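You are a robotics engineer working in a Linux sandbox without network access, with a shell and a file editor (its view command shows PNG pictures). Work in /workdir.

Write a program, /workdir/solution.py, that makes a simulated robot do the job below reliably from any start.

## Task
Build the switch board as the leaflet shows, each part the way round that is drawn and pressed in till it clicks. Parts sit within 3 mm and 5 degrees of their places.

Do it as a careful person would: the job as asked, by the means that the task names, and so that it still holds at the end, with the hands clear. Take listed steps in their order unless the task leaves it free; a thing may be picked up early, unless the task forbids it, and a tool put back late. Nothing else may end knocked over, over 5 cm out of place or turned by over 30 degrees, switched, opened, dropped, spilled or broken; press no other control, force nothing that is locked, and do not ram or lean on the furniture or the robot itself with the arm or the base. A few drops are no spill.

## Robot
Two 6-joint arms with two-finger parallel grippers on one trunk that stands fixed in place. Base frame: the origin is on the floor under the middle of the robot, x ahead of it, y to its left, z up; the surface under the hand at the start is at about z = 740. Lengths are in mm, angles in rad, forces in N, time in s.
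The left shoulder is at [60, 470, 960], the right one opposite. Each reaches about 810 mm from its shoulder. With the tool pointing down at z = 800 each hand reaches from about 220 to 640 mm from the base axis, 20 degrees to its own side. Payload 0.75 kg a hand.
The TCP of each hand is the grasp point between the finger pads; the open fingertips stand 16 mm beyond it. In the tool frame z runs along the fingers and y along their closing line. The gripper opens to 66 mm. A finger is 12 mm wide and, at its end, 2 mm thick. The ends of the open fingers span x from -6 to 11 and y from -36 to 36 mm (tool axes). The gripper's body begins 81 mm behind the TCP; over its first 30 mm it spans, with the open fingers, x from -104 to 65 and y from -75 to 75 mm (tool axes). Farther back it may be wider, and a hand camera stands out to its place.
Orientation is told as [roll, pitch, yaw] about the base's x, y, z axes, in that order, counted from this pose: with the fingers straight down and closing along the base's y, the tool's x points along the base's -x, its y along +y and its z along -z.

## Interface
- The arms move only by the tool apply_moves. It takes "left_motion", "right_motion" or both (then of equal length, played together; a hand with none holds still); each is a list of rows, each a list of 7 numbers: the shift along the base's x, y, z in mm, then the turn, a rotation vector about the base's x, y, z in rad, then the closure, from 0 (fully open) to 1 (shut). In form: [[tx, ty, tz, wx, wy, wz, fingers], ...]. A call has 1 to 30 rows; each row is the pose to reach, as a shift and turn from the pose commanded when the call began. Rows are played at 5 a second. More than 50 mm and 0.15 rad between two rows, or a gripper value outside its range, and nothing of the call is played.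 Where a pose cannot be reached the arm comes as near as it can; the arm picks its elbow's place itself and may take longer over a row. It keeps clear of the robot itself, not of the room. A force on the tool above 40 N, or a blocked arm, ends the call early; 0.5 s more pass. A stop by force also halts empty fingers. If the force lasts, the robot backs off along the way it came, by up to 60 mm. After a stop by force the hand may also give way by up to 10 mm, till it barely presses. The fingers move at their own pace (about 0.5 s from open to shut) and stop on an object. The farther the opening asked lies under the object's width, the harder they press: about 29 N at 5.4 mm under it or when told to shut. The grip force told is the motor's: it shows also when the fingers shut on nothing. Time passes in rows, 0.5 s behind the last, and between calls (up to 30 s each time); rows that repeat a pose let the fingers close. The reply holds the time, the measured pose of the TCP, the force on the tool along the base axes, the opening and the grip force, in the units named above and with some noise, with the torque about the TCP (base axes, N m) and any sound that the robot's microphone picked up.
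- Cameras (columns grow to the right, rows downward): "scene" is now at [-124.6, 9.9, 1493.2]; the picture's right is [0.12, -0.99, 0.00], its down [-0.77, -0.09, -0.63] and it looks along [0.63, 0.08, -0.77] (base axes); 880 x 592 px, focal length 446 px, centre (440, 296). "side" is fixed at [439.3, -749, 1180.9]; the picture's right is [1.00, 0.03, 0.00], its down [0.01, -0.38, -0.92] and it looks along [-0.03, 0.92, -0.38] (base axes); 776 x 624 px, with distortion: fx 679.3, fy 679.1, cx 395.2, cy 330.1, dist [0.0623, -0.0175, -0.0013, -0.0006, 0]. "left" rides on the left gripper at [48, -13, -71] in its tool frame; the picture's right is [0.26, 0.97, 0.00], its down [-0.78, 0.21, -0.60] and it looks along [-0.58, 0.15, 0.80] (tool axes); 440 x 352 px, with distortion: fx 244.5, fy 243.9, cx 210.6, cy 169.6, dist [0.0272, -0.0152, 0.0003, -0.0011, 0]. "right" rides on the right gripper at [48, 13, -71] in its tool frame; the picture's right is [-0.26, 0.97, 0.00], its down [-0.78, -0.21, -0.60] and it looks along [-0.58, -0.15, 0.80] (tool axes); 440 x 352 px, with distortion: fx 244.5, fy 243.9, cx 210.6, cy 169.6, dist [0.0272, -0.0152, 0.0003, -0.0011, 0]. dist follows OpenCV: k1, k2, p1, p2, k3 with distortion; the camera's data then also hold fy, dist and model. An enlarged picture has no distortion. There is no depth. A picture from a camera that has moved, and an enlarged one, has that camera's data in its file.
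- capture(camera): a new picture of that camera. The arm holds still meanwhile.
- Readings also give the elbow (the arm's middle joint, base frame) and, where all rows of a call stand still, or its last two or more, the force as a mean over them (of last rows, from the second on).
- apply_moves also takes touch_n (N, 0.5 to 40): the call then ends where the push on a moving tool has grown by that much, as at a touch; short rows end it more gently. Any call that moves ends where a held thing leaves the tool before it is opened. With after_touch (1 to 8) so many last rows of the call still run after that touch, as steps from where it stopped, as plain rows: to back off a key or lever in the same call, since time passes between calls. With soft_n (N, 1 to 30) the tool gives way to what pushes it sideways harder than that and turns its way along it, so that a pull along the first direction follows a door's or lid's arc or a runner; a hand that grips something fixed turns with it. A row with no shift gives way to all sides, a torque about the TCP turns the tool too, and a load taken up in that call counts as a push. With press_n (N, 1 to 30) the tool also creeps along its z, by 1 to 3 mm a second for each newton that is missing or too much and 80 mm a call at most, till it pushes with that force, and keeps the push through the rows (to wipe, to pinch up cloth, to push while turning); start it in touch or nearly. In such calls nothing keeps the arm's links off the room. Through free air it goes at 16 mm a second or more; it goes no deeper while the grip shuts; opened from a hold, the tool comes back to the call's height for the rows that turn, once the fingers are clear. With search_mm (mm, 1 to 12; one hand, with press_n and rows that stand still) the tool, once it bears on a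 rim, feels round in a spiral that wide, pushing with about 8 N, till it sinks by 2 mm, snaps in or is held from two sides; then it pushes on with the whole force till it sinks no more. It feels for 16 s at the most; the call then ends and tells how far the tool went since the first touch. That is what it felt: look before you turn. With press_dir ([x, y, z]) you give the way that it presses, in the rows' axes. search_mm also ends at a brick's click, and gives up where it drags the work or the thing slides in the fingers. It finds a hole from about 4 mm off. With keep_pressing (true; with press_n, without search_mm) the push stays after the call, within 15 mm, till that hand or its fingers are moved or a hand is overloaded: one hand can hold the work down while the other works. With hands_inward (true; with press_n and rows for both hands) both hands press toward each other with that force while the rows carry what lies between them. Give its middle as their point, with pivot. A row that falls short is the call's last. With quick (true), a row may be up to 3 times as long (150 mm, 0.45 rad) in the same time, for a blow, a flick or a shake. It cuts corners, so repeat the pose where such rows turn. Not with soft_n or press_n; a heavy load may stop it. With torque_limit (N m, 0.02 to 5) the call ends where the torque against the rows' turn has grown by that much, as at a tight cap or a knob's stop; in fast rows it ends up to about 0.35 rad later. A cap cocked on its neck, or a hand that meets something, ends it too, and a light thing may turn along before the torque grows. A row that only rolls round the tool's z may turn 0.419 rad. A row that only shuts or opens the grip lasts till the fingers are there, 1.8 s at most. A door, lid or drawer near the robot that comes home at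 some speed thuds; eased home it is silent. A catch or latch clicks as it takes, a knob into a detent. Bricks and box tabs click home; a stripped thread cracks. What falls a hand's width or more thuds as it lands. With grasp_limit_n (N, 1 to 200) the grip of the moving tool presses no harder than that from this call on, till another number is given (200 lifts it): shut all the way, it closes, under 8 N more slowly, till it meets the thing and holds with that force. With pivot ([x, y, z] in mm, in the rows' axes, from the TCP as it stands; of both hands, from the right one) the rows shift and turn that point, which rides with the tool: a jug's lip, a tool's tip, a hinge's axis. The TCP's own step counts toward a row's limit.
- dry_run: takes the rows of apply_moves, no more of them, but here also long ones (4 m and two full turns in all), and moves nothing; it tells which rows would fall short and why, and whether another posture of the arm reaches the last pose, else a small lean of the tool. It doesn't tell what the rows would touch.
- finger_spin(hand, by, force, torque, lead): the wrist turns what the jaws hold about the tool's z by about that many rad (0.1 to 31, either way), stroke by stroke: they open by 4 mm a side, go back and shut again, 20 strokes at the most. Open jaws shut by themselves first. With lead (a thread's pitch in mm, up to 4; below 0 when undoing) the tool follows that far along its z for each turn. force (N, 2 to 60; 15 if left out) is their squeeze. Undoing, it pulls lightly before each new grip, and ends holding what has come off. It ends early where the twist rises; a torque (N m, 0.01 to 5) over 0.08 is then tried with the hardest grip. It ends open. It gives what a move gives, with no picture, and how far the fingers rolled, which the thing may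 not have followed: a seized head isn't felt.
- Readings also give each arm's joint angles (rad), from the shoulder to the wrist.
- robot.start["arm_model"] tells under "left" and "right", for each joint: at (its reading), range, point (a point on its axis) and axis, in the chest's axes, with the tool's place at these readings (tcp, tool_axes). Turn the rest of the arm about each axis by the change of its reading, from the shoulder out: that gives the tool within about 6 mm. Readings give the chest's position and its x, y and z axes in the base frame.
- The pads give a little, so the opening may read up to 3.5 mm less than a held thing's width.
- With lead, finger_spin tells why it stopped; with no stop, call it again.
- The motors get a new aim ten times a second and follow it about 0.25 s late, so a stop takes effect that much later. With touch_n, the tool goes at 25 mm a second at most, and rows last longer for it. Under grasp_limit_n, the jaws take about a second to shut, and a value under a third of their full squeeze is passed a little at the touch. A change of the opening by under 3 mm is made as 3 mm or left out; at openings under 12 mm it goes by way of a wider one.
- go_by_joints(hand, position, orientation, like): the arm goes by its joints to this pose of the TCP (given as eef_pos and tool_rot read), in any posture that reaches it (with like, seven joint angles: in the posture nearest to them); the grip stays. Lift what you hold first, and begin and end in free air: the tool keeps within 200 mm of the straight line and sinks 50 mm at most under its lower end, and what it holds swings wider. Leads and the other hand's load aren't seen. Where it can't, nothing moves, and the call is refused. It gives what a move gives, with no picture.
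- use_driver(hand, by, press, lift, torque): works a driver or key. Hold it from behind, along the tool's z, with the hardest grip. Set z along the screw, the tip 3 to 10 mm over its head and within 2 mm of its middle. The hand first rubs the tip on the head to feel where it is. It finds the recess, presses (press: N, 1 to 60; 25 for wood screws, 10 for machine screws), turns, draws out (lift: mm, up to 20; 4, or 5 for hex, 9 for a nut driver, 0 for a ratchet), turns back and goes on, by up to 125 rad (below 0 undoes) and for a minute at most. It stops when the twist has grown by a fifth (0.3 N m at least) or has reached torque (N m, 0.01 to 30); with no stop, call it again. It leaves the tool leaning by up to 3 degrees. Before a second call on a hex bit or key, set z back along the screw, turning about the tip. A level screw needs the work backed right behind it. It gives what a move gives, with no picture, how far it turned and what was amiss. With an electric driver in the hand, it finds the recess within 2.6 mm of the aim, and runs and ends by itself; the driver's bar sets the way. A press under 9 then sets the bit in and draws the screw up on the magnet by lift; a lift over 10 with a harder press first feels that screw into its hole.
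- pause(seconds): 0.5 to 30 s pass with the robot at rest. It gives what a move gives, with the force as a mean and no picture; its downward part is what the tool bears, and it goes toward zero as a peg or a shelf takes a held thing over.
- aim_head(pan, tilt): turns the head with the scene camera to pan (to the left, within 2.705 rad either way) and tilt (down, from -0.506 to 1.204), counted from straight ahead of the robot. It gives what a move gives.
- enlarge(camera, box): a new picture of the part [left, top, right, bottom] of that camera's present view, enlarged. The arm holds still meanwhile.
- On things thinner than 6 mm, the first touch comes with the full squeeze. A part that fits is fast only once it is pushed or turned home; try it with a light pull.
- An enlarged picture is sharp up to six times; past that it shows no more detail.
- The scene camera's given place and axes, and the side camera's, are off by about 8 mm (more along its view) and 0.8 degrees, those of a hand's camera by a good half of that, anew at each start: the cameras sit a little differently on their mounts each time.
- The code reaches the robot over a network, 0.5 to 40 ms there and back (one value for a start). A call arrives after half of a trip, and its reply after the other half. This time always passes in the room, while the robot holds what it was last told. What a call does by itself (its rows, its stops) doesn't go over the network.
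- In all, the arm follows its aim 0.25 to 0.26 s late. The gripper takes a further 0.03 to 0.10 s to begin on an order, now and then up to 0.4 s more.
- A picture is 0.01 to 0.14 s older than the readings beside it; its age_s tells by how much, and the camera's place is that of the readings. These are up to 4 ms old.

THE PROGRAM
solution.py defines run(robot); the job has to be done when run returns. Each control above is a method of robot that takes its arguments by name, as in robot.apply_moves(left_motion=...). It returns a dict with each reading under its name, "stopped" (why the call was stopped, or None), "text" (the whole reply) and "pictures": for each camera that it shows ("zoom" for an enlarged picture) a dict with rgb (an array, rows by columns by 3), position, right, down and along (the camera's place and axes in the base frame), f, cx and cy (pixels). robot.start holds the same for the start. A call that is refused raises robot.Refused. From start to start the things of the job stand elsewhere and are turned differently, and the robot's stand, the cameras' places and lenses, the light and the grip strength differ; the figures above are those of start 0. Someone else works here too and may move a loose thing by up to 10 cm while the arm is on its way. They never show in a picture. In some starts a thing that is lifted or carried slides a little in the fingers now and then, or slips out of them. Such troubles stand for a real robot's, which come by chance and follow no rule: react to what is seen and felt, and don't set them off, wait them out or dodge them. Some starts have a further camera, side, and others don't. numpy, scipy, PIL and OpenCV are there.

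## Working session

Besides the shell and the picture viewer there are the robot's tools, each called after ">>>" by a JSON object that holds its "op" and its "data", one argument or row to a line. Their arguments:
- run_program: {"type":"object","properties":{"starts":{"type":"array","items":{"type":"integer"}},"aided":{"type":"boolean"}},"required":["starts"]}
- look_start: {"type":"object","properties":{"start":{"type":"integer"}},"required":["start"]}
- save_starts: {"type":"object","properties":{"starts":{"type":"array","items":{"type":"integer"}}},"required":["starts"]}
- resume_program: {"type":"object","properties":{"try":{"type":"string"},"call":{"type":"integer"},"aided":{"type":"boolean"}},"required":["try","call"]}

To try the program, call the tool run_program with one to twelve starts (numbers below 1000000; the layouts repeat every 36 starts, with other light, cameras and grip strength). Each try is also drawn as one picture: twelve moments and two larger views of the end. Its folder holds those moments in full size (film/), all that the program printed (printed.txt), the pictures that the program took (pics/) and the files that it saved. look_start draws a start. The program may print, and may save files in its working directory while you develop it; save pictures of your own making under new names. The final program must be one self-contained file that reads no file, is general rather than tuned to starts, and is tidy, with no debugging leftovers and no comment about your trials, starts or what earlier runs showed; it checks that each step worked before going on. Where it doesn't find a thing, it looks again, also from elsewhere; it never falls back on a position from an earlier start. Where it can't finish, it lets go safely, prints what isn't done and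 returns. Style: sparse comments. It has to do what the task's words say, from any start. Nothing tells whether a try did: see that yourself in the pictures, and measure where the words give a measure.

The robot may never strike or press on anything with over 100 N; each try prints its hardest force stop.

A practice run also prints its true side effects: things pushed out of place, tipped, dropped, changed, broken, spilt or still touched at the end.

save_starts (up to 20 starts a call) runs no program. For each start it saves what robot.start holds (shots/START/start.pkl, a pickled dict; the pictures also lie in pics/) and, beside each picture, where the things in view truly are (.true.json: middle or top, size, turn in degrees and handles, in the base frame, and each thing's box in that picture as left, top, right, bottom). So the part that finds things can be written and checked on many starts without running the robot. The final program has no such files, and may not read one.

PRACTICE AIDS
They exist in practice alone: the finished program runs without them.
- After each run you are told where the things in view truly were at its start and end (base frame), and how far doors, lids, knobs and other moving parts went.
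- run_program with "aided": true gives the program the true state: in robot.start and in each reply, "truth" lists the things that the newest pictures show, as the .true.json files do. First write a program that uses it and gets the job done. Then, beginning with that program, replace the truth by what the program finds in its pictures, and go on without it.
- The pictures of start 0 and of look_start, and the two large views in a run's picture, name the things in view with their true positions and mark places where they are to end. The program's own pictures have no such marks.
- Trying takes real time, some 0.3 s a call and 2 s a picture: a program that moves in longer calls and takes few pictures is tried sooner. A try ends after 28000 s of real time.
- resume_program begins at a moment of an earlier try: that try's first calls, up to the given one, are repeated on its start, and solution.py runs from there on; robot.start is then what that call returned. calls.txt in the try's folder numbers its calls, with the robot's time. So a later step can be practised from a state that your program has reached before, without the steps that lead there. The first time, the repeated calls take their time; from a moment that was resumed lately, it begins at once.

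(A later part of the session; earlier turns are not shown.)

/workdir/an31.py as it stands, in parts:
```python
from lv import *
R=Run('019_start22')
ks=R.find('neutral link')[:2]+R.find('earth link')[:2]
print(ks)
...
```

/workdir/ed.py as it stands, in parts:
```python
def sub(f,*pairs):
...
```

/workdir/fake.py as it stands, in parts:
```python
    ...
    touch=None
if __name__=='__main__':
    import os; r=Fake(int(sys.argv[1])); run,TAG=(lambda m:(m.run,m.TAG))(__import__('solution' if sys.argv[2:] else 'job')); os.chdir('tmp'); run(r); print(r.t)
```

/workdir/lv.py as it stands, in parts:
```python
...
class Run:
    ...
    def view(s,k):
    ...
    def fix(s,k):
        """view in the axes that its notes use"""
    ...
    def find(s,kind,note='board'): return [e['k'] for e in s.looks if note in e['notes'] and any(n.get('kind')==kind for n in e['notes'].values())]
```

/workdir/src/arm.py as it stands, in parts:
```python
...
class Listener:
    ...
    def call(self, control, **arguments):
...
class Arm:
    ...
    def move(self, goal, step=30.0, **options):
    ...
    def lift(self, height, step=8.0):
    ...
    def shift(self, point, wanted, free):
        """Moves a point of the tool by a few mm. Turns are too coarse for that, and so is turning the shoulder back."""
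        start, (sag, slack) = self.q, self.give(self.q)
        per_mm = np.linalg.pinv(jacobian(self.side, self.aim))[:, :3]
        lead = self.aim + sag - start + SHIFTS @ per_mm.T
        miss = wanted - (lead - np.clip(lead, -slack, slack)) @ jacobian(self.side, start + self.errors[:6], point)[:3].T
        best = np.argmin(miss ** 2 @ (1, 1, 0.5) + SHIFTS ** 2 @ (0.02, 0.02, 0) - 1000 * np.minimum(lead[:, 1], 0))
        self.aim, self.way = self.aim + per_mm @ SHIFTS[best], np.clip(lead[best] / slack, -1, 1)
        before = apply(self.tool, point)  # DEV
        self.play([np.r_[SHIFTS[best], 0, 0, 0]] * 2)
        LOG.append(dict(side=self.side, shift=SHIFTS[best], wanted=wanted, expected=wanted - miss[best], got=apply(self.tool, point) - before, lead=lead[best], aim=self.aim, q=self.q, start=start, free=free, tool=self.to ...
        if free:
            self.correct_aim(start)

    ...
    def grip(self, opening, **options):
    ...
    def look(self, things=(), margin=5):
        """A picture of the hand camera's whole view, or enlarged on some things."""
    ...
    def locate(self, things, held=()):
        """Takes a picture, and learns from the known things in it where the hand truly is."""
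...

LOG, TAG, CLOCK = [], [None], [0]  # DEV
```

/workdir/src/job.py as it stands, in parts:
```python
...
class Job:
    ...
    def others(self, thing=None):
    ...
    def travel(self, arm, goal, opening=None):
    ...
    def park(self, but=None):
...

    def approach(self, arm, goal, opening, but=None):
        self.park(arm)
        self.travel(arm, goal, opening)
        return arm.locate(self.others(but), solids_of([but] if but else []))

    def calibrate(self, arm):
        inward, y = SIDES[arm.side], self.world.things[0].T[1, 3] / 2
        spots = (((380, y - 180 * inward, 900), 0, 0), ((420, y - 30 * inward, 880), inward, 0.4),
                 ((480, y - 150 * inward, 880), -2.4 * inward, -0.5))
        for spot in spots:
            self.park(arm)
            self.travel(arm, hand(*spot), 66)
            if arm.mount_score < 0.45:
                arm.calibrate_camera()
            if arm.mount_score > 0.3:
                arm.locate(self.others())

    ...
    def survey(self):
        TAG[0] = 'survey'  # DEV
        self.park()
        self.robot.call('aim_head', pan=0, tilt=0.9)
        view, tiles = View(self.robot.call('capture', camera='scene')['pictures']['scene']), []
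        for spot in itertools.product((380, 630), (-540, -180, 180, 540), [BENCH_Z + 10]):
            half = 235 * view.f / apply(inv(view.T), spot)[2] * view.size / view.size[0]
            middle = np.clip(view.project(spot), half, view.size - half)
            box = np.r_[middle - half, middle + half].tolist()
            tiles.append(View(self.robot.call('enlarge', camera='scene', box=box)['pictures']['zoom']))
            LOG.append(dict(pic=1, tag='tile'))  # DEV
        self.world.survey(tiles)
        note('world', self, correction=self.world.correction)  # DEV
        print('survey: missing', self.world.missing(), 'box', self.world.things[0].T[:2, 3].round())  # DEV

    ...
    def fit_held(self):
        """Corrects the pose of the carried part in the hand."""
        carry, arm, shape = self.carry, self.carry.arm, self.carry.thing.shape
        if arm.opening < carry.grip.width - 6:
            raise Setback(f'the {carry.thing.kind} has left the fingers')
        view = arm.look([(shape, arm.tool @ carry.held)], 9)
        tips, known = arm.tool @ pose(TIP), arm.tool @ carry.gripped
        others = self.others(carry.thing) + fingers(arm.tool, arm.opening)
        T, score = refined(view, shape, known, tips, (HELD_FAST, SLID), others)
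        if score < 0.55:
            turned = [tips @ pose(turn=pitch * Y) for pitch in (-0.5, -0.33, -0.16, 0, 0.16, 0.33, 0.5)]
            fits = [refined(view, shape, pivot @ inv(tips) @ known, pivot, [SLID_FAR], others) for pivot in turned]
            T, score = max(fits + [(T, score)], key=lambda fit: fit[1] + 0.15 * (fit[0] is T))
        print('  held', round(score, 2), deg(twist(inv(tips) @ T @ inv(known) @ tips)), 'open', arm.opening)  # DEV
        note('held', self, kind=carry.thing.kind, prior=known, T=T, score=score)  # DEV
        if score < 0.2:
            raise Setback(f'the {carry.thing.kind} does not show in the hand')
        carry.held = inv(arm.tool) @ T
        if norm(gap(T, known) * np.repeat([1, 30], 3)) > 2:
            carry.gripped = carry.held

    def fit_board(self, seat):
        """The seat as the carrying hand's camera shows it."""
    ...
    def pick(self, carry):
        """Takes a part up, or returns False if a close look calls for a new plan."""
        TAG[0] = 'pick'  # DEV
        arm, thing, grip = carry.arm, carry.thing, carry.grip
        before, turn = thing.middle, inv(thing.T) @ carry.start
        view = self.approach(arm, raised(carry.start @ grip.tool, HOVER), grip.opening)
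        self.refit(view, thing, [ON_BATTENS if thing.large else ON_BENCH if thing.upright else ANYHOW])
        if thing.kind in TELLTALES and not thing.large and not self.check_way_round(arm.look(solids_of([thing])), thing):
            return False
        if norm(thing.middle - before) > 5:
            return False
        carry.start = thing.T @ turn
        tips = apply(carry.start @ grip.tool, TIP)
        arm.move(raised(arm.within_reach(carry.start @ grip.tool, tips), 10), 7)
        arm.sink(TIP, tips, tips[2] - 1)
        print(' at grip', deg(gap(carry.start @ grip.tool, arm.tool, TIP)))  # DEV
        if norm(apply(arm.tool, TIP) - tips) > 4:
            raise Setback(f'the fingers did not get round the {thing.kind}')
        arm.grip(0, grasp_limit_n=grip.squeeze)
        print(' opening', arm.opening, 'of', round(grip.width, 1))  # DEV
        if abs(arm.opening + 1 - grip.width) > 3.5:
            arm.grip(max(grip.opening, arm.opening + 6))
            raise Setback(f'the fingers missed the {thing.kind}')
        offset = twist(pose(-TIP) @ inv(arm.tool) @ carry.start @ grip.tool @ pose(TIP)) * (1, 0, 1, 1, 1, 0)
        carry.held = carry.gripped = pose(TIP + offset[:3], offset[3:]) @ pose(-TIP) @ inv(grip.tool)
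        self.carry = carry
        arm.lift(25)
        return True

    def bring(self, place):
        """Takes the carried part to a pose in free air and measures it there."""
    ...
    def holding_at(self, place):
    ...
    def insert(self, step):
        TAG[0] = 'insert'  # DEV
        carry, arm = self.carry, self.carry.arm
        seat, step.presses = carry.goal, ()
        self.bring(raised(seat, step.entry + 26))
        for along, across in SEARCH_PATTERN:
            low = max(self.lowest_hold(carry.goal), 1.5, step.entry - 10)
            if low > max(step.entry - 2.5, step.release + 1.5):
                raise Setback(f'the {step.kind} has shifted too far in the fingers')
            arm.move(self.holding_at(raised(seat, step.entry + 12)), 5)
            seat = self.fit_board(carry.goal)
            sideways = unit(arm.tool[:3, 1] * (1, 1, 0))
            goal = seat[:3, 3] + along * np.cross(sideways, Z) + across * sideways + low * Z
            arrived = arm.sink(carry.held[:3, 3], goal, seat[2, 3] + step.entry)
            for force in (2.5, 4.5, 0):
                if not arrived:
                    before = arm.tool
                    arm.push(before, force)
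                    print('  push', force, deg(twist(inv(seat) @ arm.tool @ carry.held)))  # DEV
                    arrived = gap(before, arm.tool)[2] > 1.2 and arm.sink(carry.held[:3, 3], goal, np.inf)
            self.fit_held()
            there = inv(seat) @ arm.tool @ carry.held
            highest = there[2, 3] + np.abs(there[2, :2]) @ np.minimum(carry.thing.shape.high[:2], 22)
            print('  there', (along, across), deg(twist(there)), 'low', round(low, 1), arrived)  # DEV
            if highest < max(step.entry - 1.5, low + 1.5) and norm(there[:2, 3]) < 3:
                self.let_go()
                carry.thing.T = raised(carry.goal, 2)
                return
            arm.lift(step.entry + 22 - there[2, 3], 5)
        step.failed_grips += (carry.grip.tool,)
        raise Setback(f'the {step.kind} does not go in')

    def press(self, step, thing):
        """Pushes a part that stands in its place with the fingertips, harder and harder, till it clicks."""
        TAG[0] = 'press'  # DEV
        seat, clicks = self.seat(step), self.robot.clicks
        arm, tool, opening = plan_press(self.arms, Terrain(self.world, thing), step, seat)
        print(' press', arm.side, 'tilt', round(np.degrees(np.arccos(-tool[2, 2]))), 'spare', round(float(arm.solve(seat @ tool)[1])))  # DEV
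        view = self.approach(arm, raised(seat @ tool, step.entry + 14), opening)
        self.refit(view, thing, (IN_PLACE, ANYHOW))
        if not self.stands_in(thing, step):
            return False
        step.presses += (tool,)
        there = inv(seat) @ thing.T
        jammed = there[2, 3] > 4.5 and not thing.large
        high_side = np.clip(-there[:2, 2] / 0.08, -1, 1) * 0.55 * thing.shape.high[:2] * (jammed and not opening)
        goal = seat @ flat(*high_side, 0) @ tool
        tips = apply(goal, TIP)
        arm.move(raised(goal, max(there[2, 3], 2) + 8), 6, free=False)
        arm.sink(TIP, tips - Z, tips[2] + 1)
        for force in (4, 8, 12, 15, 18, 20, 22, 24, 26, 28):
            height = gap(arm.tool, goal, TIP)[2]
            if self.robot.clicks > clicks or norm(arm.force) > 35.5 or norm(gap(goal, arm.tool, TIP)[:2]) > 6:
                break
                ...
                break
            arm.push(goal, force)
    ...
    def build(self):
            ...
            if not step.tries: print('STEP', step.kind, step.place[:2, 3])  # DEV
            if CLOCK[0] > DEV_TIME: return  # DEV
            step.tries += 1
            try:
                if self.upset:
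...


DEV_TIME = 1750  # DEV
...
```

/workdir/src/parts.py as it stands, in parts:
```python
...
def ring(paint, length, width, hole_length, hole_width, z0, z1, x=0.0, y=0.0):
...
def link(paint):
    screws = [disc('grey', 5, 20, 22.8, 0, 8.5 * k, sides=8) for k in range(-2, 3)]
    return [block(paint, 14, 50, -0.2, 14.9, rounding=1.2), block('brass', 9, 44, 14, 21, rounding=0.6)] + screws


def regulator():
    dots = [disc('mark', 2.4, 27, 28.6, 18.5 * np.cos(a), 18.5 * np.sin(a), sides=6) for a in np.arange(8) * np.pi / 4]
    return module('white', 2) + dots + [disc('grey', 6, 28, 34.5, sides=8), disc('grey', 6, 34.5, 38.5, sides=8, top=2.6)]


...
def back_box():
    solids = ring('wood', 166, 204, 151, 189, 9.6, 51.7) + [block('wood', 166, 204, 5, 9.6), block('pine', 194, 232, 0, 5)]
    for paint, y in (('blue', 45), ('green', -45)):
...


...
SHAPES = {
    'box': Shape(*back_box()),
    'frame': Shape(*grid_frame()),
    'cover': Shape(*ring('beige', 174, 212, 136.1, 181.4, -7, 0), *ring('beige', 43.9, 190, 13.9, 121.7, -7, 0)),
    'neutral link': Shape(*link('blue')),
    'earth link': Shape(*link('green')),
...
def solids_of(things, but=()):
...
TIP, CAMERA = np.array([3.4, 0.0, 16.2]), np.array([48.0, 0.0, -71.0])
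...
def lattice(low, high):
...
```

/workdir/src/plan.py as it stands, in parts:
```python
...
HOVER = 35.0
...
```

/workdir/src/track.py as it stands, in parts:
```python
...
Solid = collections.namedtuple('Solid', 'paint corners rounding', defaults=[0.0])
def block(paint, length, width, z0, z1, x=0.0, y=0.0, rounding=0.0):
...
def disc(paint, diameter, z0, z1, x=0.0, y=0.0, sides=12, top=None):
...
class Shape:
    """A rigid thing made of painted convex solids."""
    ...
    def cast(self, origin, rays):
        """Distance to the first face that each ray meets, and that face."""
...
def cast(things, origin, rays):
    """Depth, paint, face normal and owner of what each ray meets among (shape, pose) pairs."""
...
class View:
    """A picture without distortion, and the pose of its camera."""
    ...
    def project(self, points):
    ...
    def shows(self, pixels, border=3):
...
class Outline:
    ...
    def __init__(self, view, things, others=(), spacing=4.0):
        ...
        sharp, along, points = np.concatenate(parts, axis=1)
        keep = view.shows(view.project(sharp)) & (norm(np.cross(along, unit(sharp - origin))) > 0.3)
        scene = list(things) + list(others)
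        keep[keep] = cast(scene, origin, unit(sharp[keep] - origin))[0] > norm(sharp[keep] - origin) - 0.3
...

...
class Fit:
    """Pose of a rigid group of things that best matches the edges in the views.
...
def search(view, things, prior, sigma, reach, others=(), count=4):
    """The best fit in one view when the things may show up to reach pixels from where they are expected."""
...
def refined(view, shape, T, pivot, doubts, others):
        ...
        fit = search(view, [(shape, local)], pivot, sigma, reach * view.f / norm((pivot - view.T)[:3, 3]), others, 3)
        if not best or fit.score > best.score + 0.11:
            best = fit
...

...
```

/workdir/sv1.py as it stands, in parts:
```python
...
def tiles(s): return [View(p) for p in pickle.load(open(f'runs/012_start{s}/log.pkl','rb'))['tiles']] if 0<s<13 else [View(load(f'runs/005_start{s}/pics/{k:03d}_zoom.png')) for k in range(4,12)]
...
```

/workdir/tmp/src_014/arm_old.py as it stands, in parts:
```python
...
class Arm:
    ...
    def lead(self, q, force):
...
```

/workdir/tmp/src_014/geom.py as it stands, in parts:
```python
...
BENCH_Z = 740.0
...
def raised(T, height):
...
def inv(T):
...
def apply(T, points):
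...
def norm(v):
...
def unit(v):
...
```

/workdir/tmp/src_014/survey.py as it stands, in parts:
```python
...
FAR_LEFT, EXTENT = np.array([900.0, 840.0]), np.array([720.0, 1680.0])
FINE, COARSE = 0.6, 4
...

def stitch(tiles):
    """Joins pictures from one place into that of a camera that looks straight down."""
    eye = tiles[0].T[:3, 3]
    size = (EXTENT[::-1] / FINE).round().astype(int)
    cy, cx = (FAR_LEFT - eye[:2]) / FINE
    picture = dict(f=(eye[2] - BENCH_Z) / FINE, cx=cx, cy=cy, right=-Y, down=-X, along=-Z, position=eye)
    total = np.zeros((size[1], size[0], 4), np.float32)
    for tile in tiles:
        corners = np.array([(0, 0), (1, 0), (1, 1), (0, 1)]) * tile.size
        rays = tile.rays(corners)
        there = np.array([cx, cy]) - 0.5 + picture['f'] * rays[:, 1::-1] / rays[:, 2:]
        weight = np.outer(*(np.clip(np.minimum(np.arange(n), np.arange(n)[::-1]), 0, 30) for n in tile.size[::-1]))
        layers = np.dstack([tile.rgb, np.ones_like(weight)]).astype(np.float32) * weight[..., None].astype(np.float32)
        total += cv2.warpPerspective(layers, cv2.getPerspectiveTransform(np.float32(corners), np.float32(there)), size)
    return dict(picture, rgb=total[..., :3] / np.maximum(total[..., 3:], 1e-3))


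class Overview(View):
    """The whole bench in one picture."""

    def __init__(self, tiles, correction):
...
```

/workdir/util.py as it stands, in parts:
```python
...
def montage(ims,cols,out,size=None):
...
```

View /workdir/tmp/m.png

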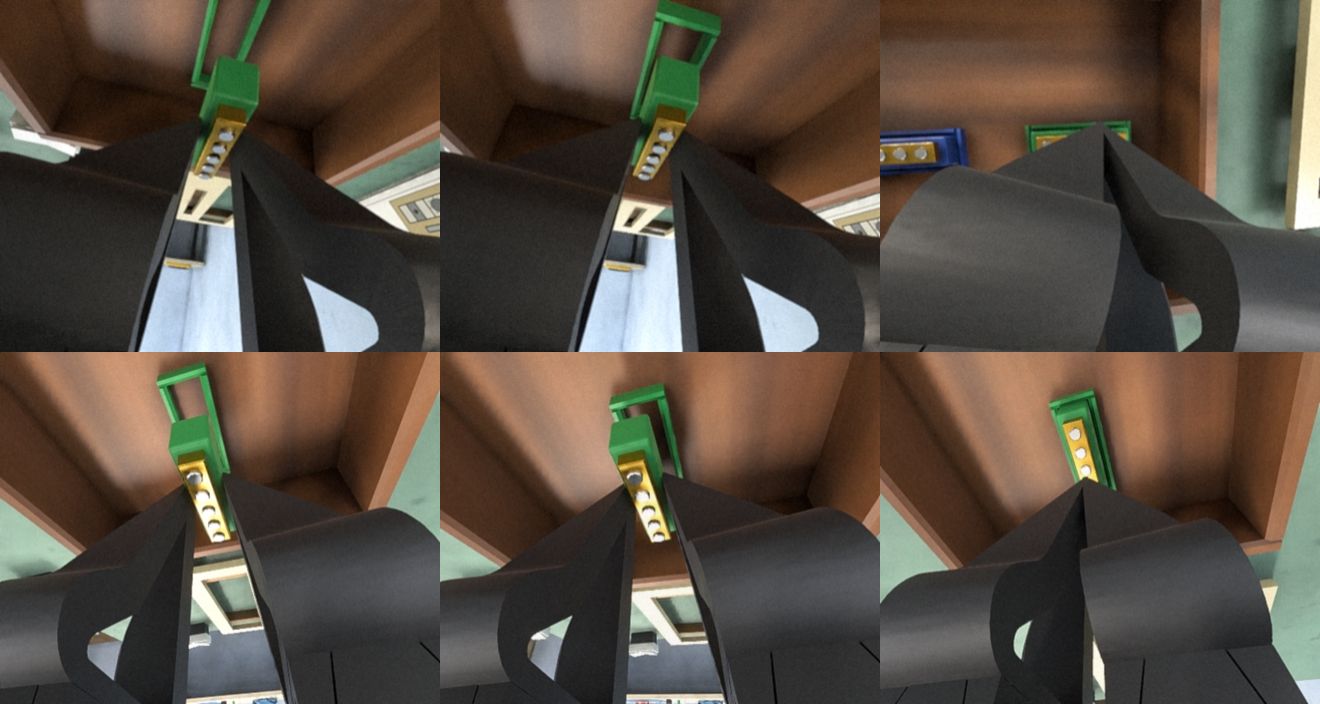

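```bash
cd /workdir && export OMP_NUM_THREADS=1 OPENBLAS_NUM_THREADS=1 && cat > an33.py <<'E'
from lv import *
def ring_(paint, length, width, hole_length, hole_width, z0, z1, x=0.0, y=0.0, r=0):
    return [Solid(s.paint,s.corners,r) for s in ring(paint,length,width,hole_length,hole_width,z0,z1,x,y)]
def box(W=21.3,L=57.4,w=15,l=51,top=16.4,r=0,R=0,OW=166,IW=151,T=51.7,floor=9.6):
    solids = ring_('wood', OW, OW+38, IW, IW+38, floor, T, r=R) + [block('wood', OW, OW+38, 5, floor), block('pine', 194, 232, 0, 5)]
    for paint, y in (('blue', 45), ('green', -45)): solids += ring_(paint, W, L, w, l, floor, top, 0, y, r)
    for sx, sy in itertools.product((-1, 1), repeat=2):
        solids += [block('pine', 44, 13, 5, 21, sx * 74.5, sy * 109), block('pine', 13, 44, 5, 21, sx * 90, sy * 93.5)]
    return Shape(*solids)
data=[]
for n in ('019_start22','019_start28'):
    R=Run(n); ks=[k for k in R.find('neutral link')+R.find('earth link') if 'after' in R.looks[k-2]]
    for k in ks[::2]:
        b=R.looks[k]['notes']['board']; h=R.looks[k-1]['notes']['held']; v0,tool=R.fix(k-2); v1,_=R.fix(k-1)
        data.append(([v0,v1],b['things'][0][1],b['prior'],[(SHAPES[h['kind']],h['T'])]+[(SHAPES[a],T) for a,T,f in b['things'][1:] if f]))
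print(len(data))
def ev(**k):
    sh=box(**k); fs=[Fit(v,[(sh,inv(seat)@B)],seat,np.repeat([2,.015],3),o,reaches=(6,3,2)) for v,B,seat,o in data]
    d=np.array([f.T[:3,3]-x[2][:3,3] for f,x in zip(fs,data)])
    s=np.mean([f.score*f.count for f in fs]); print(k,round(np.mean([f.score for f in fs]),3),round(s),np.abs(d).mean(0).round(2).tolist(),d[:,2].mean().round(2),flush=True); return s
if __name__=='__main__':
  ev()
  for k in [dict(r=.4),dict(r=.8),dict(R=1),dict(R=2),dict(W=20.7),dict(W=21.9),dict(w=14.5),dict(w=15.5),dict(top=15.9),dict(top=16.9),dict(L=56.6),dict(L=58.2),dict(IW=150),dict(IW=152),dict(T=51.2),dict(T=52.2),dict(floor=9.1),dict(floor=10.1)]: ev(**k)
E
timeout 570 python an33.py
```

```text
11
{} 0.381 403 [0.35, 1.04, 0.62] 0.04
{'r': 0.4} 0.372 394 [0.33, 1.22, 0.73] 0.18
{'r': 0.8} 0.358 365 [0.34, 1.37, 0.77] 0.21
{'R': 1} 0.396 402 [0.31, 1.03, 0.57] 0.32
{'R': 2} 0.379 351 [0.27, 1.08, 0.64] -0.03
{'W': 20.7} 0.37 393 [0.31, 1.23, 0.75] 0.32
{'W': 21.9} 0.357 379 [0.41, 1.14, 0.83] -0.67
{'w': 14.5} 0.371 393 [0.34, 1.05, 0.64] 0.29
{'w': 15.5} 0.366 389 [0.4, 0.86, 0.47] -0.11
{'top': 15.9} 0.379 404 [0.36, 1.16, 0.73] 0.2
{'top': 16.9} 0.372 396 [0.37, 0.89, 0.52] -0.34
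{'L': 56.6} 0.374 396 [0.35, 1.07, 0.63] 0.05
{'L': 58.2} 0.377 400 [0.35, 1.01, 0.6] 0.01
{'IW': 150} 0.369 393 [0.4, 0.94, 0.63] -0.38
{'IW': 152} 0.391 417 [0.34, 0.75, 0.47] -0.02
{'T': 51.2} 0.378 403 [0.42, 1.11, 0.67] -0.37
{'T': 52.2} 0.392 413 [0.36, 1.05, 0.51] 0.08
{'floor': 9.1} 0.373 395 [0.35, 1.28, 0.85] 0.13
{'floor': 10.1} 0.371 392 [0.35, 0.92, 0.5] -0.1
```

```bash
cd /workdir && export OMP_NUM_THREADS=1 OPENBLAS_NUM_THREADS=1 && cat ed.py && python - <<'E'
from ed import *
sub('track',"""        keep = view.shows(view.project(sharp)) & (norm(np.cross(along, unit(sharp - origin))) > 0.3)
""","""        keep = view.shows(view.project(sharp)) & (norm(np.cross(along, unit(sharp - origin))) > 0.3) & (norm(sharp - origin) > 50)
""")
E
cat > an34.py <<'E'
from an33 import *
ev(); ev(IW=152); ev(IW=152,R=.8); ev(IW=151.6,R=.6); ev(IW=152,top=16.7,w=15.2,l=51.2); ev(IW=152.6); ev(IW=152,floor=9.9,top=16.7)
R=Run('019_start22'); ims=[]
for k in (21,123): ims.append(cv2.resize(R.view(k).rgb[90:320,140:320].astype(np.uint8),None,fx=3,fy=3,interpolation=cv2.INTER_CUBIC))
montage(ims,2,'tmp/m.png')
E
python an34.py
```

```text
def sub(f,*pairs):
    f=f if '.' in f else f'/workdir/src/{f}.py'
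    s=open(f).read()
    for a,b in zip(pairs[::2],pairs[1::2]):
        if isinstance(a,tuple):
            assert s.count(a[0])==1,(f,a[0],s.count(a[0]))
            i=s.index(a[0]); j=s.index(a[1],i+1); s=s[:i]+b+s[j:]
        else:
            assert s.count(a)==1,(f,a,s.count(a))
            s=s.replace(a,b)
    open(f,'w').write(s)
11
{} 0.381 403 [0.35, 1.04, 0.62] 0.04
{'IW': 152} 0.391 417 [0.34, 0.75, 0.47] -0.02
{'IW': 152, 'R': 0.8} 0.378 407 [0.34, 0.85, 0.57] 0.2
{'IW': 151.6, 'R': 0.6} 0.386 415 [0.32, 0.82, 0.44] 0.13
{'IW': 152, 'top': 16.7, 'w': 15.2, 'l': 51.2} 0.387 411 [0.33, 0.8, 0.45] -0.06
{'IW': 152.6} 0.395 424 [0.32, 0.55, 0.4] 0.06
{'IW': 152, 'floor': 9.9, 'top': 16.7} 0.388 415 [0.32, 0.82, 0.47] -0.08
```

View /workdir/tmp/m.png

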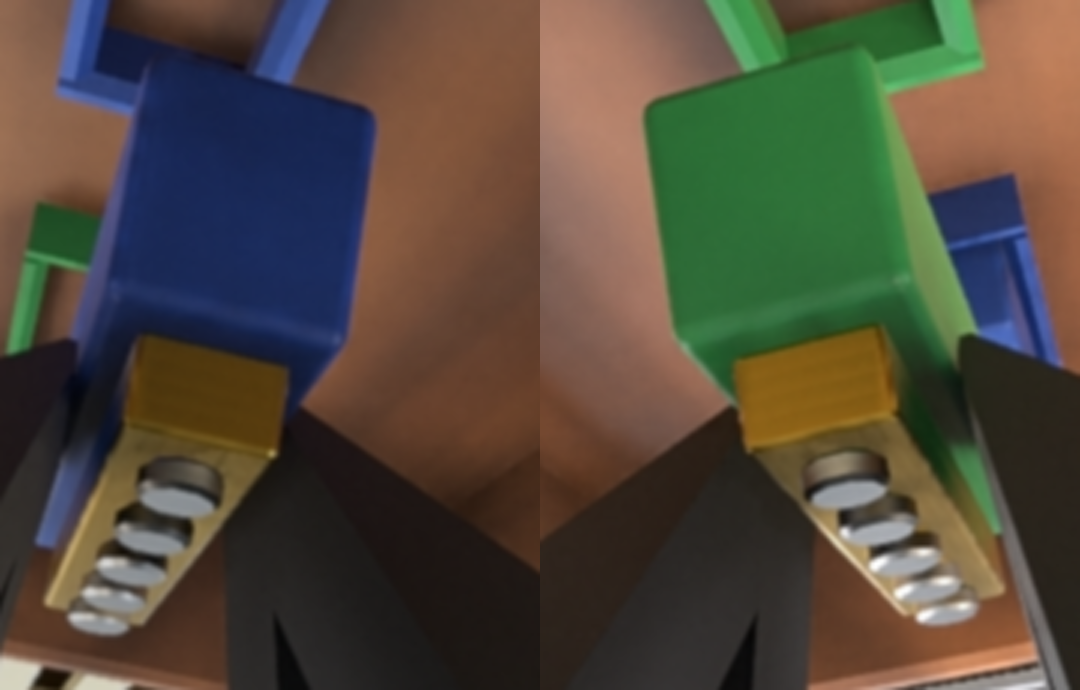

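```bash
cd /workdir && grep -B6 "did not get round" runs/019_start22/printed.txt | cut -c1-150; grep -B12 -A14 "passed its limit" runs/019_start22/printed.txt | cut -c1-150 | tr -s ' '; grep -A52 "CARRY frame" runs/019_start28/printed.txt | grep -v sink | cut -c1-150 | tr -s ' '
```

```text
 set down [-0.6 -0.8 -0.4 -0.   0.  -0.4]
survey: missing [] box [553. -11.]
CARRY earth link right cost 0.41 w 14 tilt 40 tip [ 0.  0. 12.] spare 52,29 FINAL t 938.1
locate right 0.44 727 10 [ 0.2 -0.2 -0.2] [ 0.2 -0.1  0.1]
 fit earth link 0.5 [-0.1 -0.5  0.2 -0.7 -0.1 -0.3]
 at grip [ 1.5  1.4  3.8 -0.5  0.4  0.3]
SETBACK the fingers did not get round the earth link
 held 0.38 [ 0. 0.1 -0.2 0.2 -0.2 -0. ] open 12.9
 set down [-0. -0.3 -0.5 -0.3 0.2 0.1]
survey: missing [] box [553. -11.]
 press left tilt 30 spare 47
locate left 0.38 865 10 [ 0.4 1.2 -0.6] [-0.3 -0.2 -0.1]
 fit neutral link 0.64 [-0.2 0.1 0.1 0.6 -0.1 0. ]
 push 4 [-1. 0.7 1. 0. 0.2 -0.2] [-12.9 9.2 6.5]
 push 8 [-1. 0.5 0.5 0. 0.2 -0.2] [ 4.5 -4.4 13. ]
 push 12 [-1.9 1. 0.2 0.2 0.6 -0.2] [ 2.4 -2.9 12.1]
 push 15 [-2.5 1. 0.1 0.5 0.6 -0. ] [ 0.8 -0.6 14.8]
 push 18 [-4. 1.3 -0.5 0.8 1.2 -0.1] [-5.7 4.8 18.6]
 push 20 [-4.2 1.2 -0.7 0.6 1. -0.1] [ 10.8 -11.8 22.7]
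SETBACK stopped in row 3 (left hand): the force on the tool passed its limit at 40 N (the readings are from after the stop); the commanded pose is now
survey: missing [] box [553. -11.]
 press left tilt 30 spare 48
locate left 0.4 473 11 [ 0.1 -0.4 0.1] [0.4 0.1 0.1]
 fit neutral link 0.82 [-0.7 0.1 -0. 0.1 -0.1 0.1]
 push 4 [-2. 0.9 1.6 -0. 0.2 0. ] [ 12.6 -14.1 -1. ]
 push 8 [-2.1 1.1 0.8 0.5 0.3 0.1] [-11.1 10.5 12.5]
 push 12 [-2.1 1. 0.6 0.4 0.4 0.2] [-5.1 4.6 14.7]
 push 15 [-2.8 1.8 0. 0.7 0.8 0.3] [-2.8 1.2 16.5]
 heard: snap
 push 18 [-3.1 1.8 -0.8 0.8 0.6 0.1] [ 17.8 -17.9 18.6]
CARRY earth link right cost 0.44 w 14 tilt 40 tip [ 0. 0. 12.] spare 55,29 FINAL t 1631.0
locate right 0.42 685 10 [ 0.6 0.6 -0.2] [-0. -0. 0.2]
 fit earth link 0.46 [-0.3 0.2 -0.2 -0.6 -0.1 0. ]
 at grip [-0.5 -0.7 -0.3 -0.4 0.2 -0.4]
CARRY frame left cost 0.81 w 11 tilt 48 tip [ 0. 45. 6.] spare 32,31 FINAL t 851.7
locate left 0.68 1315 11 [-0.6 0.8 -0.8] [-0.1 0.1 0.1]
 fit frame 0.75 [ 0.2 -0.4 0.2 0. -0.1 -0. ]
 at grip [ 0.1 -0.1 -0.5 0.1 -0. 0.5]
 opening 11.1 of 11.4
locate left 0.44 47 10 [-0.7 -0.8 0.6] [-0.3 -0.2 -0. ]
locate left 0.45 41 54 [ 6.4 -0.2 -0.1] [ 0.8 1.9 -0.5]
 held 0.75 [-0.5 0.1 -0.2 -0.1 -0.1 -0.3] open 11.1
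 board 0.4 176 [ 2.3 -0.9 -2.2 -0.4 -0.2 0.2]
 push 2.5 [ 1. -1.1 6.7 0.5 -0.6 -0.2]
 push 4.5 [-1.9 0.1 2.9 0.9 0.1 -0.4]
 push 0 [-2.3 0.1 2.8 1. 0.3 -0.6]
 held 0.77 [-0.7 0.1 -0.3 -0.2 -1. 0. ] open 11.1
 there (0, 0) [-2.4 0.2 3.4 0.2 0.1 -0.7] low 1.5 False
 press left tilt 40 spare 43
locate left 0.67 1110 11 [0.5 0.6 1.3] [0.1 0.4 0.2]
 fit frame 0.84 [ 0.2 -0.3 -0.6 -0.1 -0.1 -0.3]
 push 4 [-0.4 0.3 2.2 0.2 -0.2 0.1] [-6.9 8.9 6.4]
 push 8 [-0.7 0.5 1.9 0.3 -0.1 0. ] [ 9.3 -11.9 10. ]
 push 12 [-1.1 1. 2.1 0.4 0.1 0.3] [ 1.5 -2.5 12. ]
 push 15 [-1.2 1.2 2. 0.4 0.1 0.4] [ 10.7 -13.6 15.3]
 push 18 [-1.5 1.5 1.9 0.7 0.2 0.2] [ 5.4 -6.5 16.4]
 push 20 [-1.7 1.8 1.6 0.8 0. 0.3] [ 21.2 -24.5 18.5]
 press left tilt 40 spare 39
locate left 0.8 1504 11 [ 0. -0.3 0.9] [ 0.2 0.1 -0. ]
 fit frame 0.82 [-0.1 -0. -0.4 -0. -0.1 0.1]
 push 4 [ 0.9 -0. 2.4 -0.1 -0. 0.2] [ 14.1 -11.5 0.3]
 push 8 [-1. 1.5 2.3 0.1 0.3 0. ] [ 18.8 -15.2 2.7]
 push 12 [-2.3 2.2 2.2 0.4 0.6 -0.6] [ 7. -6.4 14.5]
 push 15 [-2.3 2.2 2.1 0.4 0.7 -0.4] [ 1. -1.7 14.1]
 push 18 [-2.3 2.4 2. 0.3 0.8 -0.2] [ 8.4 -6.9 16.5]
 push 20 [-3. 3.1 1.9 0.6 1.2 -0.2] [ 5.5 -2.7 19.8]
 push 22 [-3.2 3.2 1.8 0.7 1. -0.7] [11.2 -9.1 20.4]
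 push 24 [-3.2 3.4 1.7 0.6 1.1 -0.6] [ 12.3 -11.4 22.9]
 heard: snap
 push 26 [-3.8 3.9 0.7 0.7 1.4 -0.5] [ 23.6 -19.1 24.7]
STEP outlet [45. 0.]
CARRY outlet right cost 2.15 w 44 tilt -48 tip [-13. 0. 25.] spare 324,10 FINAL t 979.5
locate right 0.56 477 11 [ 1.7 -2.3 0.8] [1. 0.7 0.7]
 fit outlet 0.89 [-0.2 0.9 1.1 0.3 -0.7 0.1]
```

```bash
cd /workdir && cat > prs.py <<'E'
import sys,glob,re,numpy as np
np.set_printoptions(precision=1,suppress=True,linewidth=200)
vecs=lambda l:[np.array([float(x) for x in v.split()]) for v in re.findall(r'\[(.*?)\]',l)]
rows=[]
for f in sorted(glob.glob(f'runs/{sys.argv[1]}_start*/printed.txt')):
    s=re.search(r'start(\d+)',f)[1]; cur=None
    for l in open(f):
        l=l.strip()
        if l.startswith('press'): w=l.split(); cur=dict(s=s,side=w[1],tilt=int(w[3]),spare=int(w[5]),P=[],snap=0,kind='?'); rows.append(cur)
        elif l.startswith('CARRY'): cur=None
        elif cur and l.startswith('fit'): cur['kind']=l.split()[1]
        elif cur and l.startswith('push'): a,b=vecs(l); cur['P'].append(np.r_[float(l.split()[1]),a[:3],b])
        elif cur and 'snap' in l: cur['snap']=1
for r in sorted(rows,key=lambda r:r['spare']):
    if r['P']:
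        P=np.array(r['P']); rad=np.linalg.svd(P[:,4:6])[2][0]; rad*=np.sign(rad[0])
        print(r['s'],r['kind'],r['side'][0],'t',r['tilt'],'sp',r['spare'],'F',int(P[-1,0]),'snap' if r['snap'] else 'NO','radial',(P[[0,-1],1:3]@rad),'z',P[[0,-1],3],'Fz',round(P[:,6].max()),'junk',round(np.abs(P[:,4:6]@rad).max()))
E
python prs.py 019 | tr -s ' '
```

```text
28 outlet r t 40 sp 28 F 15 snap radial [-5.1 -3.4] z [ 2.3 -0.4] Fz 16 junk 16
28 frame l t 40 sp 39 F 26 snap radial [ 0.7 -5.4] z [2.4 0.7] Fz 25 junk 30
28 neutral l t 30 sp 42 F 15 snap radial [-1.7 -2.1] z [ 0.7 -1.1] Fz 15 junk 14
28 switch r t 40 sp 42 F 15 snap radial [ 0.3 -1. ] z [2.2 0.6] Fz 16 junk 26
28 frame l t 40 sp 43 F 20 NO radial [-0.5 -2.5] z [2.2 1.6] Fz 18 junk 32
27 outlet l t 30 sp 46 F 18 snap radial [-1.4 -2.5] z [ 1.1 -0.7] Fz 20 junk 27
28 switch l t 48 sp 46 F 15 snap radial [ 0.4 -2.5] z [2.1 1. ] Fz 17 junk 18
22 neutral l t 30 sp 47 F 20 NO radial [-1.2 -3.9] z [ 1. -0.7] Fz 23 junk 16
28 outlet l t 40 sp 47 F 20 snap radial [-1. -3.] z [ 1.4 -0. ] Fz 18 junk 14
28 switch l t 15 sp 47 F 15 snap radial [-0.6 -0.9] z [ 0.9 -0.3] Fz 14 junk 14
3 frame l t 30 sp 47 F 20 snap radial [-2.8 -4.9] z [9.3 1.3] Fz 19 junk 18
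22 neutral l t 30 sp 48 F 18 snap radial [-2. -3.5] z [ 1.6 -0.8] Fz 19 junk 25
28 regulator l t 30 sp 48 F 18 snap radial [ 0.8 -3.7] z [ 1.4 -0.3] Fz 20 junk 24
3 switch r t 30 sp 48 F 12 snap radial [-0.8 -1.3] z [2. 0.8] Fz 14 junk 18
28 earth r t 30 sp 49 F 18 snap radial [-0. -1.5] z [ 0.2 -1.4] Fz 17 junk 23
23 outlet l t 15 sp 50 F 15 snap radial [-1. -1.7] z [ 1. -0.7] Fz 17 junk 13
27 earth l t 30 sp 50 F 18 snap radial [-5.1 -5.6] z [ 0.4 -1.7] Fz 17 junk 20
3 outlet r t 40 sp 54 F 15 snap radial [-0.1 -1.8] z [1.9 0.6] Fz 17 junk 15
3 outlet l t 30 sp 54 F 18 snap radial [-1.1 -2.5] z [ 1.6 -0.1] Fz 18 junk 21
27 neutral l t 15 sp 55 F 15 snap radial [-0.2 -0.7] z [ 0.5 -1. ] Fz 16 junk 18
3 switch r t 15 sp 55 F 20 snap radial [-0.5 -1.5] z [ 1.2 -0. ] Fz 20 junk 27
24 earth l t 40 sp 56 F 18 snap radial [-1. -2.3] z [1.4 0.1] Fz 19 junk 16
3 regulator l t 30 sp 59 F 18 snap radial [-0.1 -0.9] z [ 0.8 -0.1] Fz 16 junk 13
3 switch l t 15 sp 59 F 12 snap radial [-1.5 -1.3] z [1.3 0.3] Fz 10 junk 16
25 frame l t 15 sp 60 F 24 snap radial [-0.9 -2.2] z [2.2 0.4] Fz 23 junk 22
23 earth l t 15 sp 62 F 12 snap radial [-3.9 -3.8] z [ 8.7 -0.9] Fz 17 junk 19
3 earth r t 30 sp 62 F 12 NO radial [-1. -1.1] z [ 0.9 -0.1] Fz 15 junk 18
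23 neutral l t 0 sp 63 F 20 snap radial [-0. -0.6] z [ 0.8 -1. ] Fz 20 junk 16
25 outlet l t 30 sp 63 F 18 snap radial [ 0.6 -0.4] z [ 1.2 -0.6] Fz 18 junk 19
7 outlet r t 0 sp 63 F 15 snap radial [0.1 0.3] z [ 1.2 -0.2] Fz 15 junk 17
25 outlet l t 15 sp 64 F 15 snap radial [ 0.6 -0.5] z [ 0.1 -1. ] Fz 16 junk 14
0 neutral l t 15 sp 65 F 18 snap radial [ 0.1 -0.8] z [ 0.5 -1. ] Fz 16 junk 18
3 switch l t 40 sp 65 F 12 snap radial [-0.9 -1.6] z [1.8 0. ] Fz 14 junk 14
23 frame l t 15 sp 66 F 20 snap radial [ 0.5 -0.2] z [ 2.3 -0. ] Fz 20 junk 21
29 neutral l t 30 sp 66 F 15 snap radial [ 0.5 -1.4] z [ 0.3 -0.8] Fz 16 junk 12
3 neutral l t 30 sp 66 F 18 snap radial [-0.2 -1.6] z [ 0.9 -0.4] Fz 18 junk 9
29 neutral l t 30 sp 68 F 12 NO radial [-1.2 -1.4] z [ 0.1 -0.6] Fz 15 junk 12
3 switch l t 15 sp 68 F 15 snap radial [0.2 0.1] z [ 1.1 -0.3] Fz 20 junk 14
24 neutral l t 30 sp 71 F 18 snap radial [-1.1 -2.7] z [-0. -1.3] Fz 18 junk 13
3 earth r t 30 sp 71 F 20 snap radial [ 0.5 -1.7] z [ 0.4 -0.9] Fz 20 junk 18
25 earth l t 30 sp 72 F 18 snap radial [-1. -2.2] z [ 1. -0.5] Fz 18 junk 21
28 switch l t 30 sp 74 F 15 snap radial [-1.9 -1.9] z [ 1.5 -0. ] Fz 15 junk 13
28 switch r t 30 sp 74 F 12 snap radial [ 0.7 -0.8] z [1.3 0.2] Fz 11 junk 6
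25 neutral l t 15 sp 75 F 18 snap radial [-0.8 -0.5] z [ 0.1 -1.5] Fz 20 junk 11
27 frame l t 30 sp 75 F 18 snap radial [-1.1 -1.7] z [1.5 0.2] Fz 19 junk 17
3 switch r t 15 sp 78 F 12 snap radial [0.1 0.1] z [ 1. -0.3] Fz 13 junk 14
7 neutral r t 0 sp 86 F 15 snap radial [-0.2 -0.1] z [ 1.1 -0.1] Fz 17 junk 16
7 frame r t 0 sp 107 F 18 snap radial [-0.4 -1. ] z [1.3 0.2] Fz 18 junk 8
7 earth r t 0 sp 125 F 15 snap radial [0.2 0.4] z [1.2 0.1] Fz 20 junk 14
```

```bash
cd /workdir && cp -r src tmp/src_019 && python - <<'E'
from ed import *
sub('parts',"""    screws = [disc('grey', 5, 20, 22.8, 0, 8.5 * k, sides=8) for k in range(-2, 3)]
    return [block(paint, 14, 50, -0.2, 14.9, rounding=1.2), block('brass', 9, 44, 14, 21, rounding=0.6)] + screws""",
"""    screws = [disc('grey', 5, 21, 22.8, 0, 8.5 * k) for k in range(-2, 3)]
    return [block(paint, 14, 50, -0.2, 14.9, rounding=1.2), block('brass', 8.8, 43.8, 14.9, 21, rounding=0.3)] + screws""",
"""[disc('grey', 6, 28, 34.5, sides=8), disc('grey', 6, 34.5, 38.5, sides=8, top=2.6)]""","""[disc('grey', 6, 28, 34.5), disc('grey', 6, 34.5, 38.5, top=2.6)]""",
"ring('wood', 166, 204, 151, 189, 9.6, 51.7)","ring('wood', 166, 204, 152.3, 190.3, 9.6, 51.7)")
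sub('track',"""> 0.3) & (norm(sharp - origin) > 50)""","> 0.3)",
"if not best or fit.score > best.score + 0.11:","if not best or fit.score * min(1, fit.count / (best.count + 1)) > best.score + 0.11:")
sub('arm',"lead=lead[best],","lead=lead[best].copy(),",
"LOG, TAG, CLOCK = [], [None], [0]  # DEV","""LOG, TAG, CLOCK = [], [None], [0]  # DEV
def dump(): import pickle; pickle.dump(LOG, open('log.pkl', 'wb'))  # DEV""")
sub('survey',("def stitch(tiles):","class Overview"),'''def stitch(tiles):
    """Joins pictures from one place into that of a camera that looks straight down."""
    eye = np.array(tiles[0]['position'])
    size = (EXTENT[::-1] / FINE).round().astype(int)
    cy, cx = (FAR_LEFT - eye[:2]) / FINE
    picture = dict(f=(eye[2] - BENCH_Z) / FINE, cx=cx, cy=cy, right=-Y, down=-X, along=-Z, position=eye)
    total = np.zeros((4, size[1], size[0]), np.float32)
    for tile in map(View, tiles):
        corners = np.array([(0, 0), (1, 0), (1, 1), (0, 1)]) * tile.size
        rays = tile.rays(corners)
        there = np.array([cx, cy]) - 0.5 + picture['f'] * rays[:, 1::-1] / rays[:, 2:]
        warp = cv2.getPerspectiveTransform(np.float32(corners), np.float32(there))
        weight = np.outer(*(np.clip(np.minimum(np.arange(n), np.arange(n)[::-1]), 0, 30) for n in tile.size[::-1]))
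        for layer, values in zip(total, [*cv2.split(tile.rgb), 1]):
            layer += cv2.warpPerspective(np.float32(values * weight), warp, size)
    total[:3] /= np.maximum(total[3], 1e-3)
    return dict(picture, rgb=np.dstack([np.uint8(layer + 0.5) for layer in total[:3]]))


''')
sub('job',"tiles.append(View(self.robot.call('enlarge', camera='scene', box=box)['pictures']['zoom']))","tiles.append(self.robot.call('enlarge', camera='scene', box=box)['pictures']['zoom'])",
("    def approach(self, arm, goal, opening, but=None):","    def calibrate(self, arm):"),'''    def in_sight(self, tool, shape, T):
        """Whether the walls of the box leave a part at some pose in sight of a hand's camera."""
        eye, points = apply(tool, CAMERA), apply(T, lattice(*(corner * (1, 1, 0) + shape.middle for corner in (shape.low, shape.high))))
        return (cast(solids_of(self.world.things[:1]), eye, unit(points - eye))[0] > norm(points - eye) - 8).all()

    def vantage(self, tool, shape, T, least):
        """The least height over a tool pose from which a part at some pose is in sight."""
        return next((height for height in np.arange(least, 70, 4) if self.in_sight(raised(tool, height), shape, T)), least)

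    def approach(self, arm, tool, height, opening, thing):
        """Brings the open hand over a pose, and takes a picture of the thing that it is to handle."""
        self.park(arm)
        self.travel(arm, raised(tool, self.vantage(tool, thing.shape, thing.T, height)), opening)
        return arm.locate(self.others())

''',
"view = self.approach(arm, raised(carry.start @ grip.tool, HOVER), grip.opening)","view = self.approach(arm, carry.start @ grip.tool, HOVER, grip.opening, thing)",
"""        view = arm.look([(shape, arm.tool @ carry.held)], 9)
""","""        if not self.in_sight(arm.tool, shape, arm.tool @ carry.held):
            return
        view = arm.look([(shape, arm.tool @ carry.held)], 9)
""",
"""        self.bring(raised(seat, step.entry + 26))
""","""        vantage = self.vantage(self.holding_at(seat), carry.thing.shape, seat, step.entry + 12)
        self.bring(raised(seat, vantage + 14))
""",
"""            arm.move(self.holding_at(raised(seat, step.entry + 12)), 5)
            seat = self.fit_board(carry.goal)
""","""            arm.move(self.holding_at(raised(seat, vantage)), 5)
            seat = self.fit_board(carry.goal)
            if vantage > step.entry + 18:
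                arm.move(self.holding_at(raised(seat, step.entry + 12)), 5)
""",
"arm.lift(step.entry + 22 - there[2, 3], 5)","arm.lift(vantage + 10 - there[2, 3], 5)",
"view = self.approach(arm, raised(seat @ tool, step.entry + 14), opening)","view = self.approach(arm, seat @ tool, step.entry + 14, max(opening, 50), thing)",
"arm.move(raised(goal, max(there[2, 3], 2) + 8), 6, free=False)","arm.grip(opening)\n        arm.move(raised(goal, max(there[2, 3], 2) + 8), 6, free=False)",
"for force in (4, 8, 12, 15, 18, 20, 22, 24, 26, 28):","for force in (4, 8, 12, 15, 18, 21, 24, 27, 30):",
"""            if CLOCK[0] > DEV_TIME: return  # DEV
""","""            if CLOCK[0] > DEV_TIME: return  # DEV
            dump()  # DEV
""")
E
cat pl1.py mkworld.py; cat src/kin.py; ls tmp/w*.pkl shots | tr '\n' ' '
```

```text
from bundle import *
from plan import *
import time
def mkarm(side,w):
    a=Arm.__new__(Arm); a.side=side; a.errors=np.zeros(18); a.errors[6:8]=w.offset; return a
def describe(t):
    g=t.grip; T=t.goal@g.tool; q,sp=t.arm.solve(T); q0,sp0=t.arm.solve(t.start@g.tool)
    tilt=np.degrees(np.arccos(-g.tool[2,2]))*np.sign(-g.tool[2,0]+1e-9)
    return f"{t.arm.side[0]} cost {t.cost:.2f} w {g.width:.0f} tilt {tilt:.0f} tip {apply(g.tool,TIP).round()} spare {sp0:.0f},{sp:.0f} {'FINAL' if t.final else 'stage '+str(t.goal[:2,3].round())}"
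for s in map(int,sys.argv[1:]):
    w=pickle.load(open(f'tmp/w{s}.pkl','rb')); arms=[mkarm(k,w) for k in SIDES]; box=w.things[0]
    print('==',s,box.T[:2,3]-w.offset,np.degrees(yaw_of(box.T))); t0=time.time(); n=0
    for st in STEPS:
        seat=box.T@st.place
        th=min((t for t in w.loose if t.kind==st.kind),key=lambda t:Transfer(arms,Terrain(w,t),t,seat,st.release,False).cost)
        for k in range(4):
            t=Transfer(arms,Terrain(w,th),th,seat,st.release); n+=1
            print(f'{st.kind:13}',describe(t)); th.T=t.goal
            if t.final or not np.isfinite(t.cost): break
        th.T=seat; w.fitted.append(th)
    print('carries',n,time.time()-t0)
from sv1 import *
from plan import *
for s in map(int,sys.argv[1:]):
    t0=time.time(); w=World(); w.survey(tiles(s)); print(s,w.missing(),w.things[0].T[:2,3],round(time.time()-t0),flush=True)
    B=np.array([min((x.T[:2,3] for x in w.things),key=lambda p:norm(p-t['centre'][:2]))-t['centre'][:2] for t in truth(s)]); w.offset=np.median(B,0)
    pickle.dump(w,open(f'tmp/w{s}.pkl','wb'))
from parts import *


# ---------------------------------------------------------------- arm kinematics

SIDES = {'left': -1, 'right': 1}
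UPPER_ARM, FOREARM, HAND = np.array([59.55, 0, 300]), 300.0, 199.8
Q_LOW = np.array([-3.05, -1.81, 0.26, -3.05, -1.83, -3.05])
Q_HIGH = np.array([3.05, 1.2217, 3.10, 3.05, 2.19, 3.05])


def shoulder(side):
    return np.array([60.0, -470.0 * SIDES[side], 960.0])


def chain(side, q):
    """Tool pose, and a point and the axis of each joint."""
    s = SIDES[side]
    T, points, axes = np.eye(4), [], []
    for offset, axis, angle in zip((shoulder(side), 0 * Z, UPPER_ARM, FOREARM * Z, 0 * Z, 0 * Z),
                                   (s * Z, Y, Y, s * Z, Y, s * Z), q):
        T = T @ pose(offset, axis * angle)
        points.append(T[:3, 3])
        axes.append(T[:3, :3] @ axis)
    return T @ pose(HAND * Z), np.array(points), np.array(axes)


def forward(side, q):
    return chain(side, q)[0]


def jacobian(side, q, point=(0, 0, 0)):
    T, points, axes = chain(side, q)
    return np.c_[np.cross(axes, apply(T, point) - points), axes].T


def inverse(side, T, lift_limit):
    """Joint angles for tool poses, and the spare reach of the wrist in mm."""
    s = SIDES[side]
    x, y, high = np.moveaxis(T[..., :3, 3] - HAND * T[..., :3, 2] - shoulder(side), -1, 0)
    heading, out = np.arctan2(y, x), np.hypot(x, y)
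    upper, bend = norm(UPPER_ARM), np.arctan2(UPPER_ARM[0], UPPER_ARM[2])
    elbow_out, elbow_high = upper * np.sin(lift_limit + bend), upper * np.cos(lift_limit + bend)
    limit = np.where(high > 2 * elbow_high, np.sqrt(np.maximum((upper + FOREARM) ** 2 - high ** 2, 1)),
                     elbow_out + np.sqrt(np.maximum(FOREARM ** 2 - (high - elbow_high) ** 2, 1)))
    spare, out = limit - out, np.minimum(out, limit - 0.5)
    span = np.clip(np.hypot(out, high), 10, upper + FOREARM - 0.01)
    lift = np.arctan2(out, high) - np.arccos((upper ** 2 + span ** 2 - FOREARM ** 2) / (2 * upper * span)) - bend
    elbow = np.arccos((span ** 2 - upper ** 2 - FOREARM ** 2) / (2 * upper * FOREARM)) + bend
    h, pitch = heading[..., None], (lift + elbow)[..., None]
    outward = np.cos(h) * T[..., 0, :3] + np.sin(h) * T[..., 1, :3]
    a = np.cos(pitch) * outward - np.sin(pitch) * T[..., 2, :3]
    b = np.cos(h) * T[..., 1, :3] - np.sin(h) * T[..., 0, :3]
    c = np.sin(pitch) * outward + np.cos(pitch) * T[..., 2, :3]
    return np.stack([s * heading, lift, elbow, s * np.arctan2(b[..., 2], a[..., 2]),
                     np.arccos(np.clip(c[..., 2], -1, 1)), s * np.arctan2(c[..., 1], -c[..., 0])], -1), spare
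tmp/w0.pkl tmp/w1.pkl tmp/w10.pkl tmp/w11.pkl tmp/w12.pkl tmp/w13.pkl tmp/w2.pkl tmp/w3.pkl tmp/w30.pkl tmp/w4.pkl tmp/w5.pkl tmp/w6.pkl tmp/w7.pkl tmp/w8.pkl tmp/w9.pkl tmp/world0.pkl  shots: 0 1 10 11 12 13 14 15 16 17 18 19 2 20 21 22 23 24 25 26 27 28 29 3 30 31 32 33 34 35 4 5 6 7 8 9 
```

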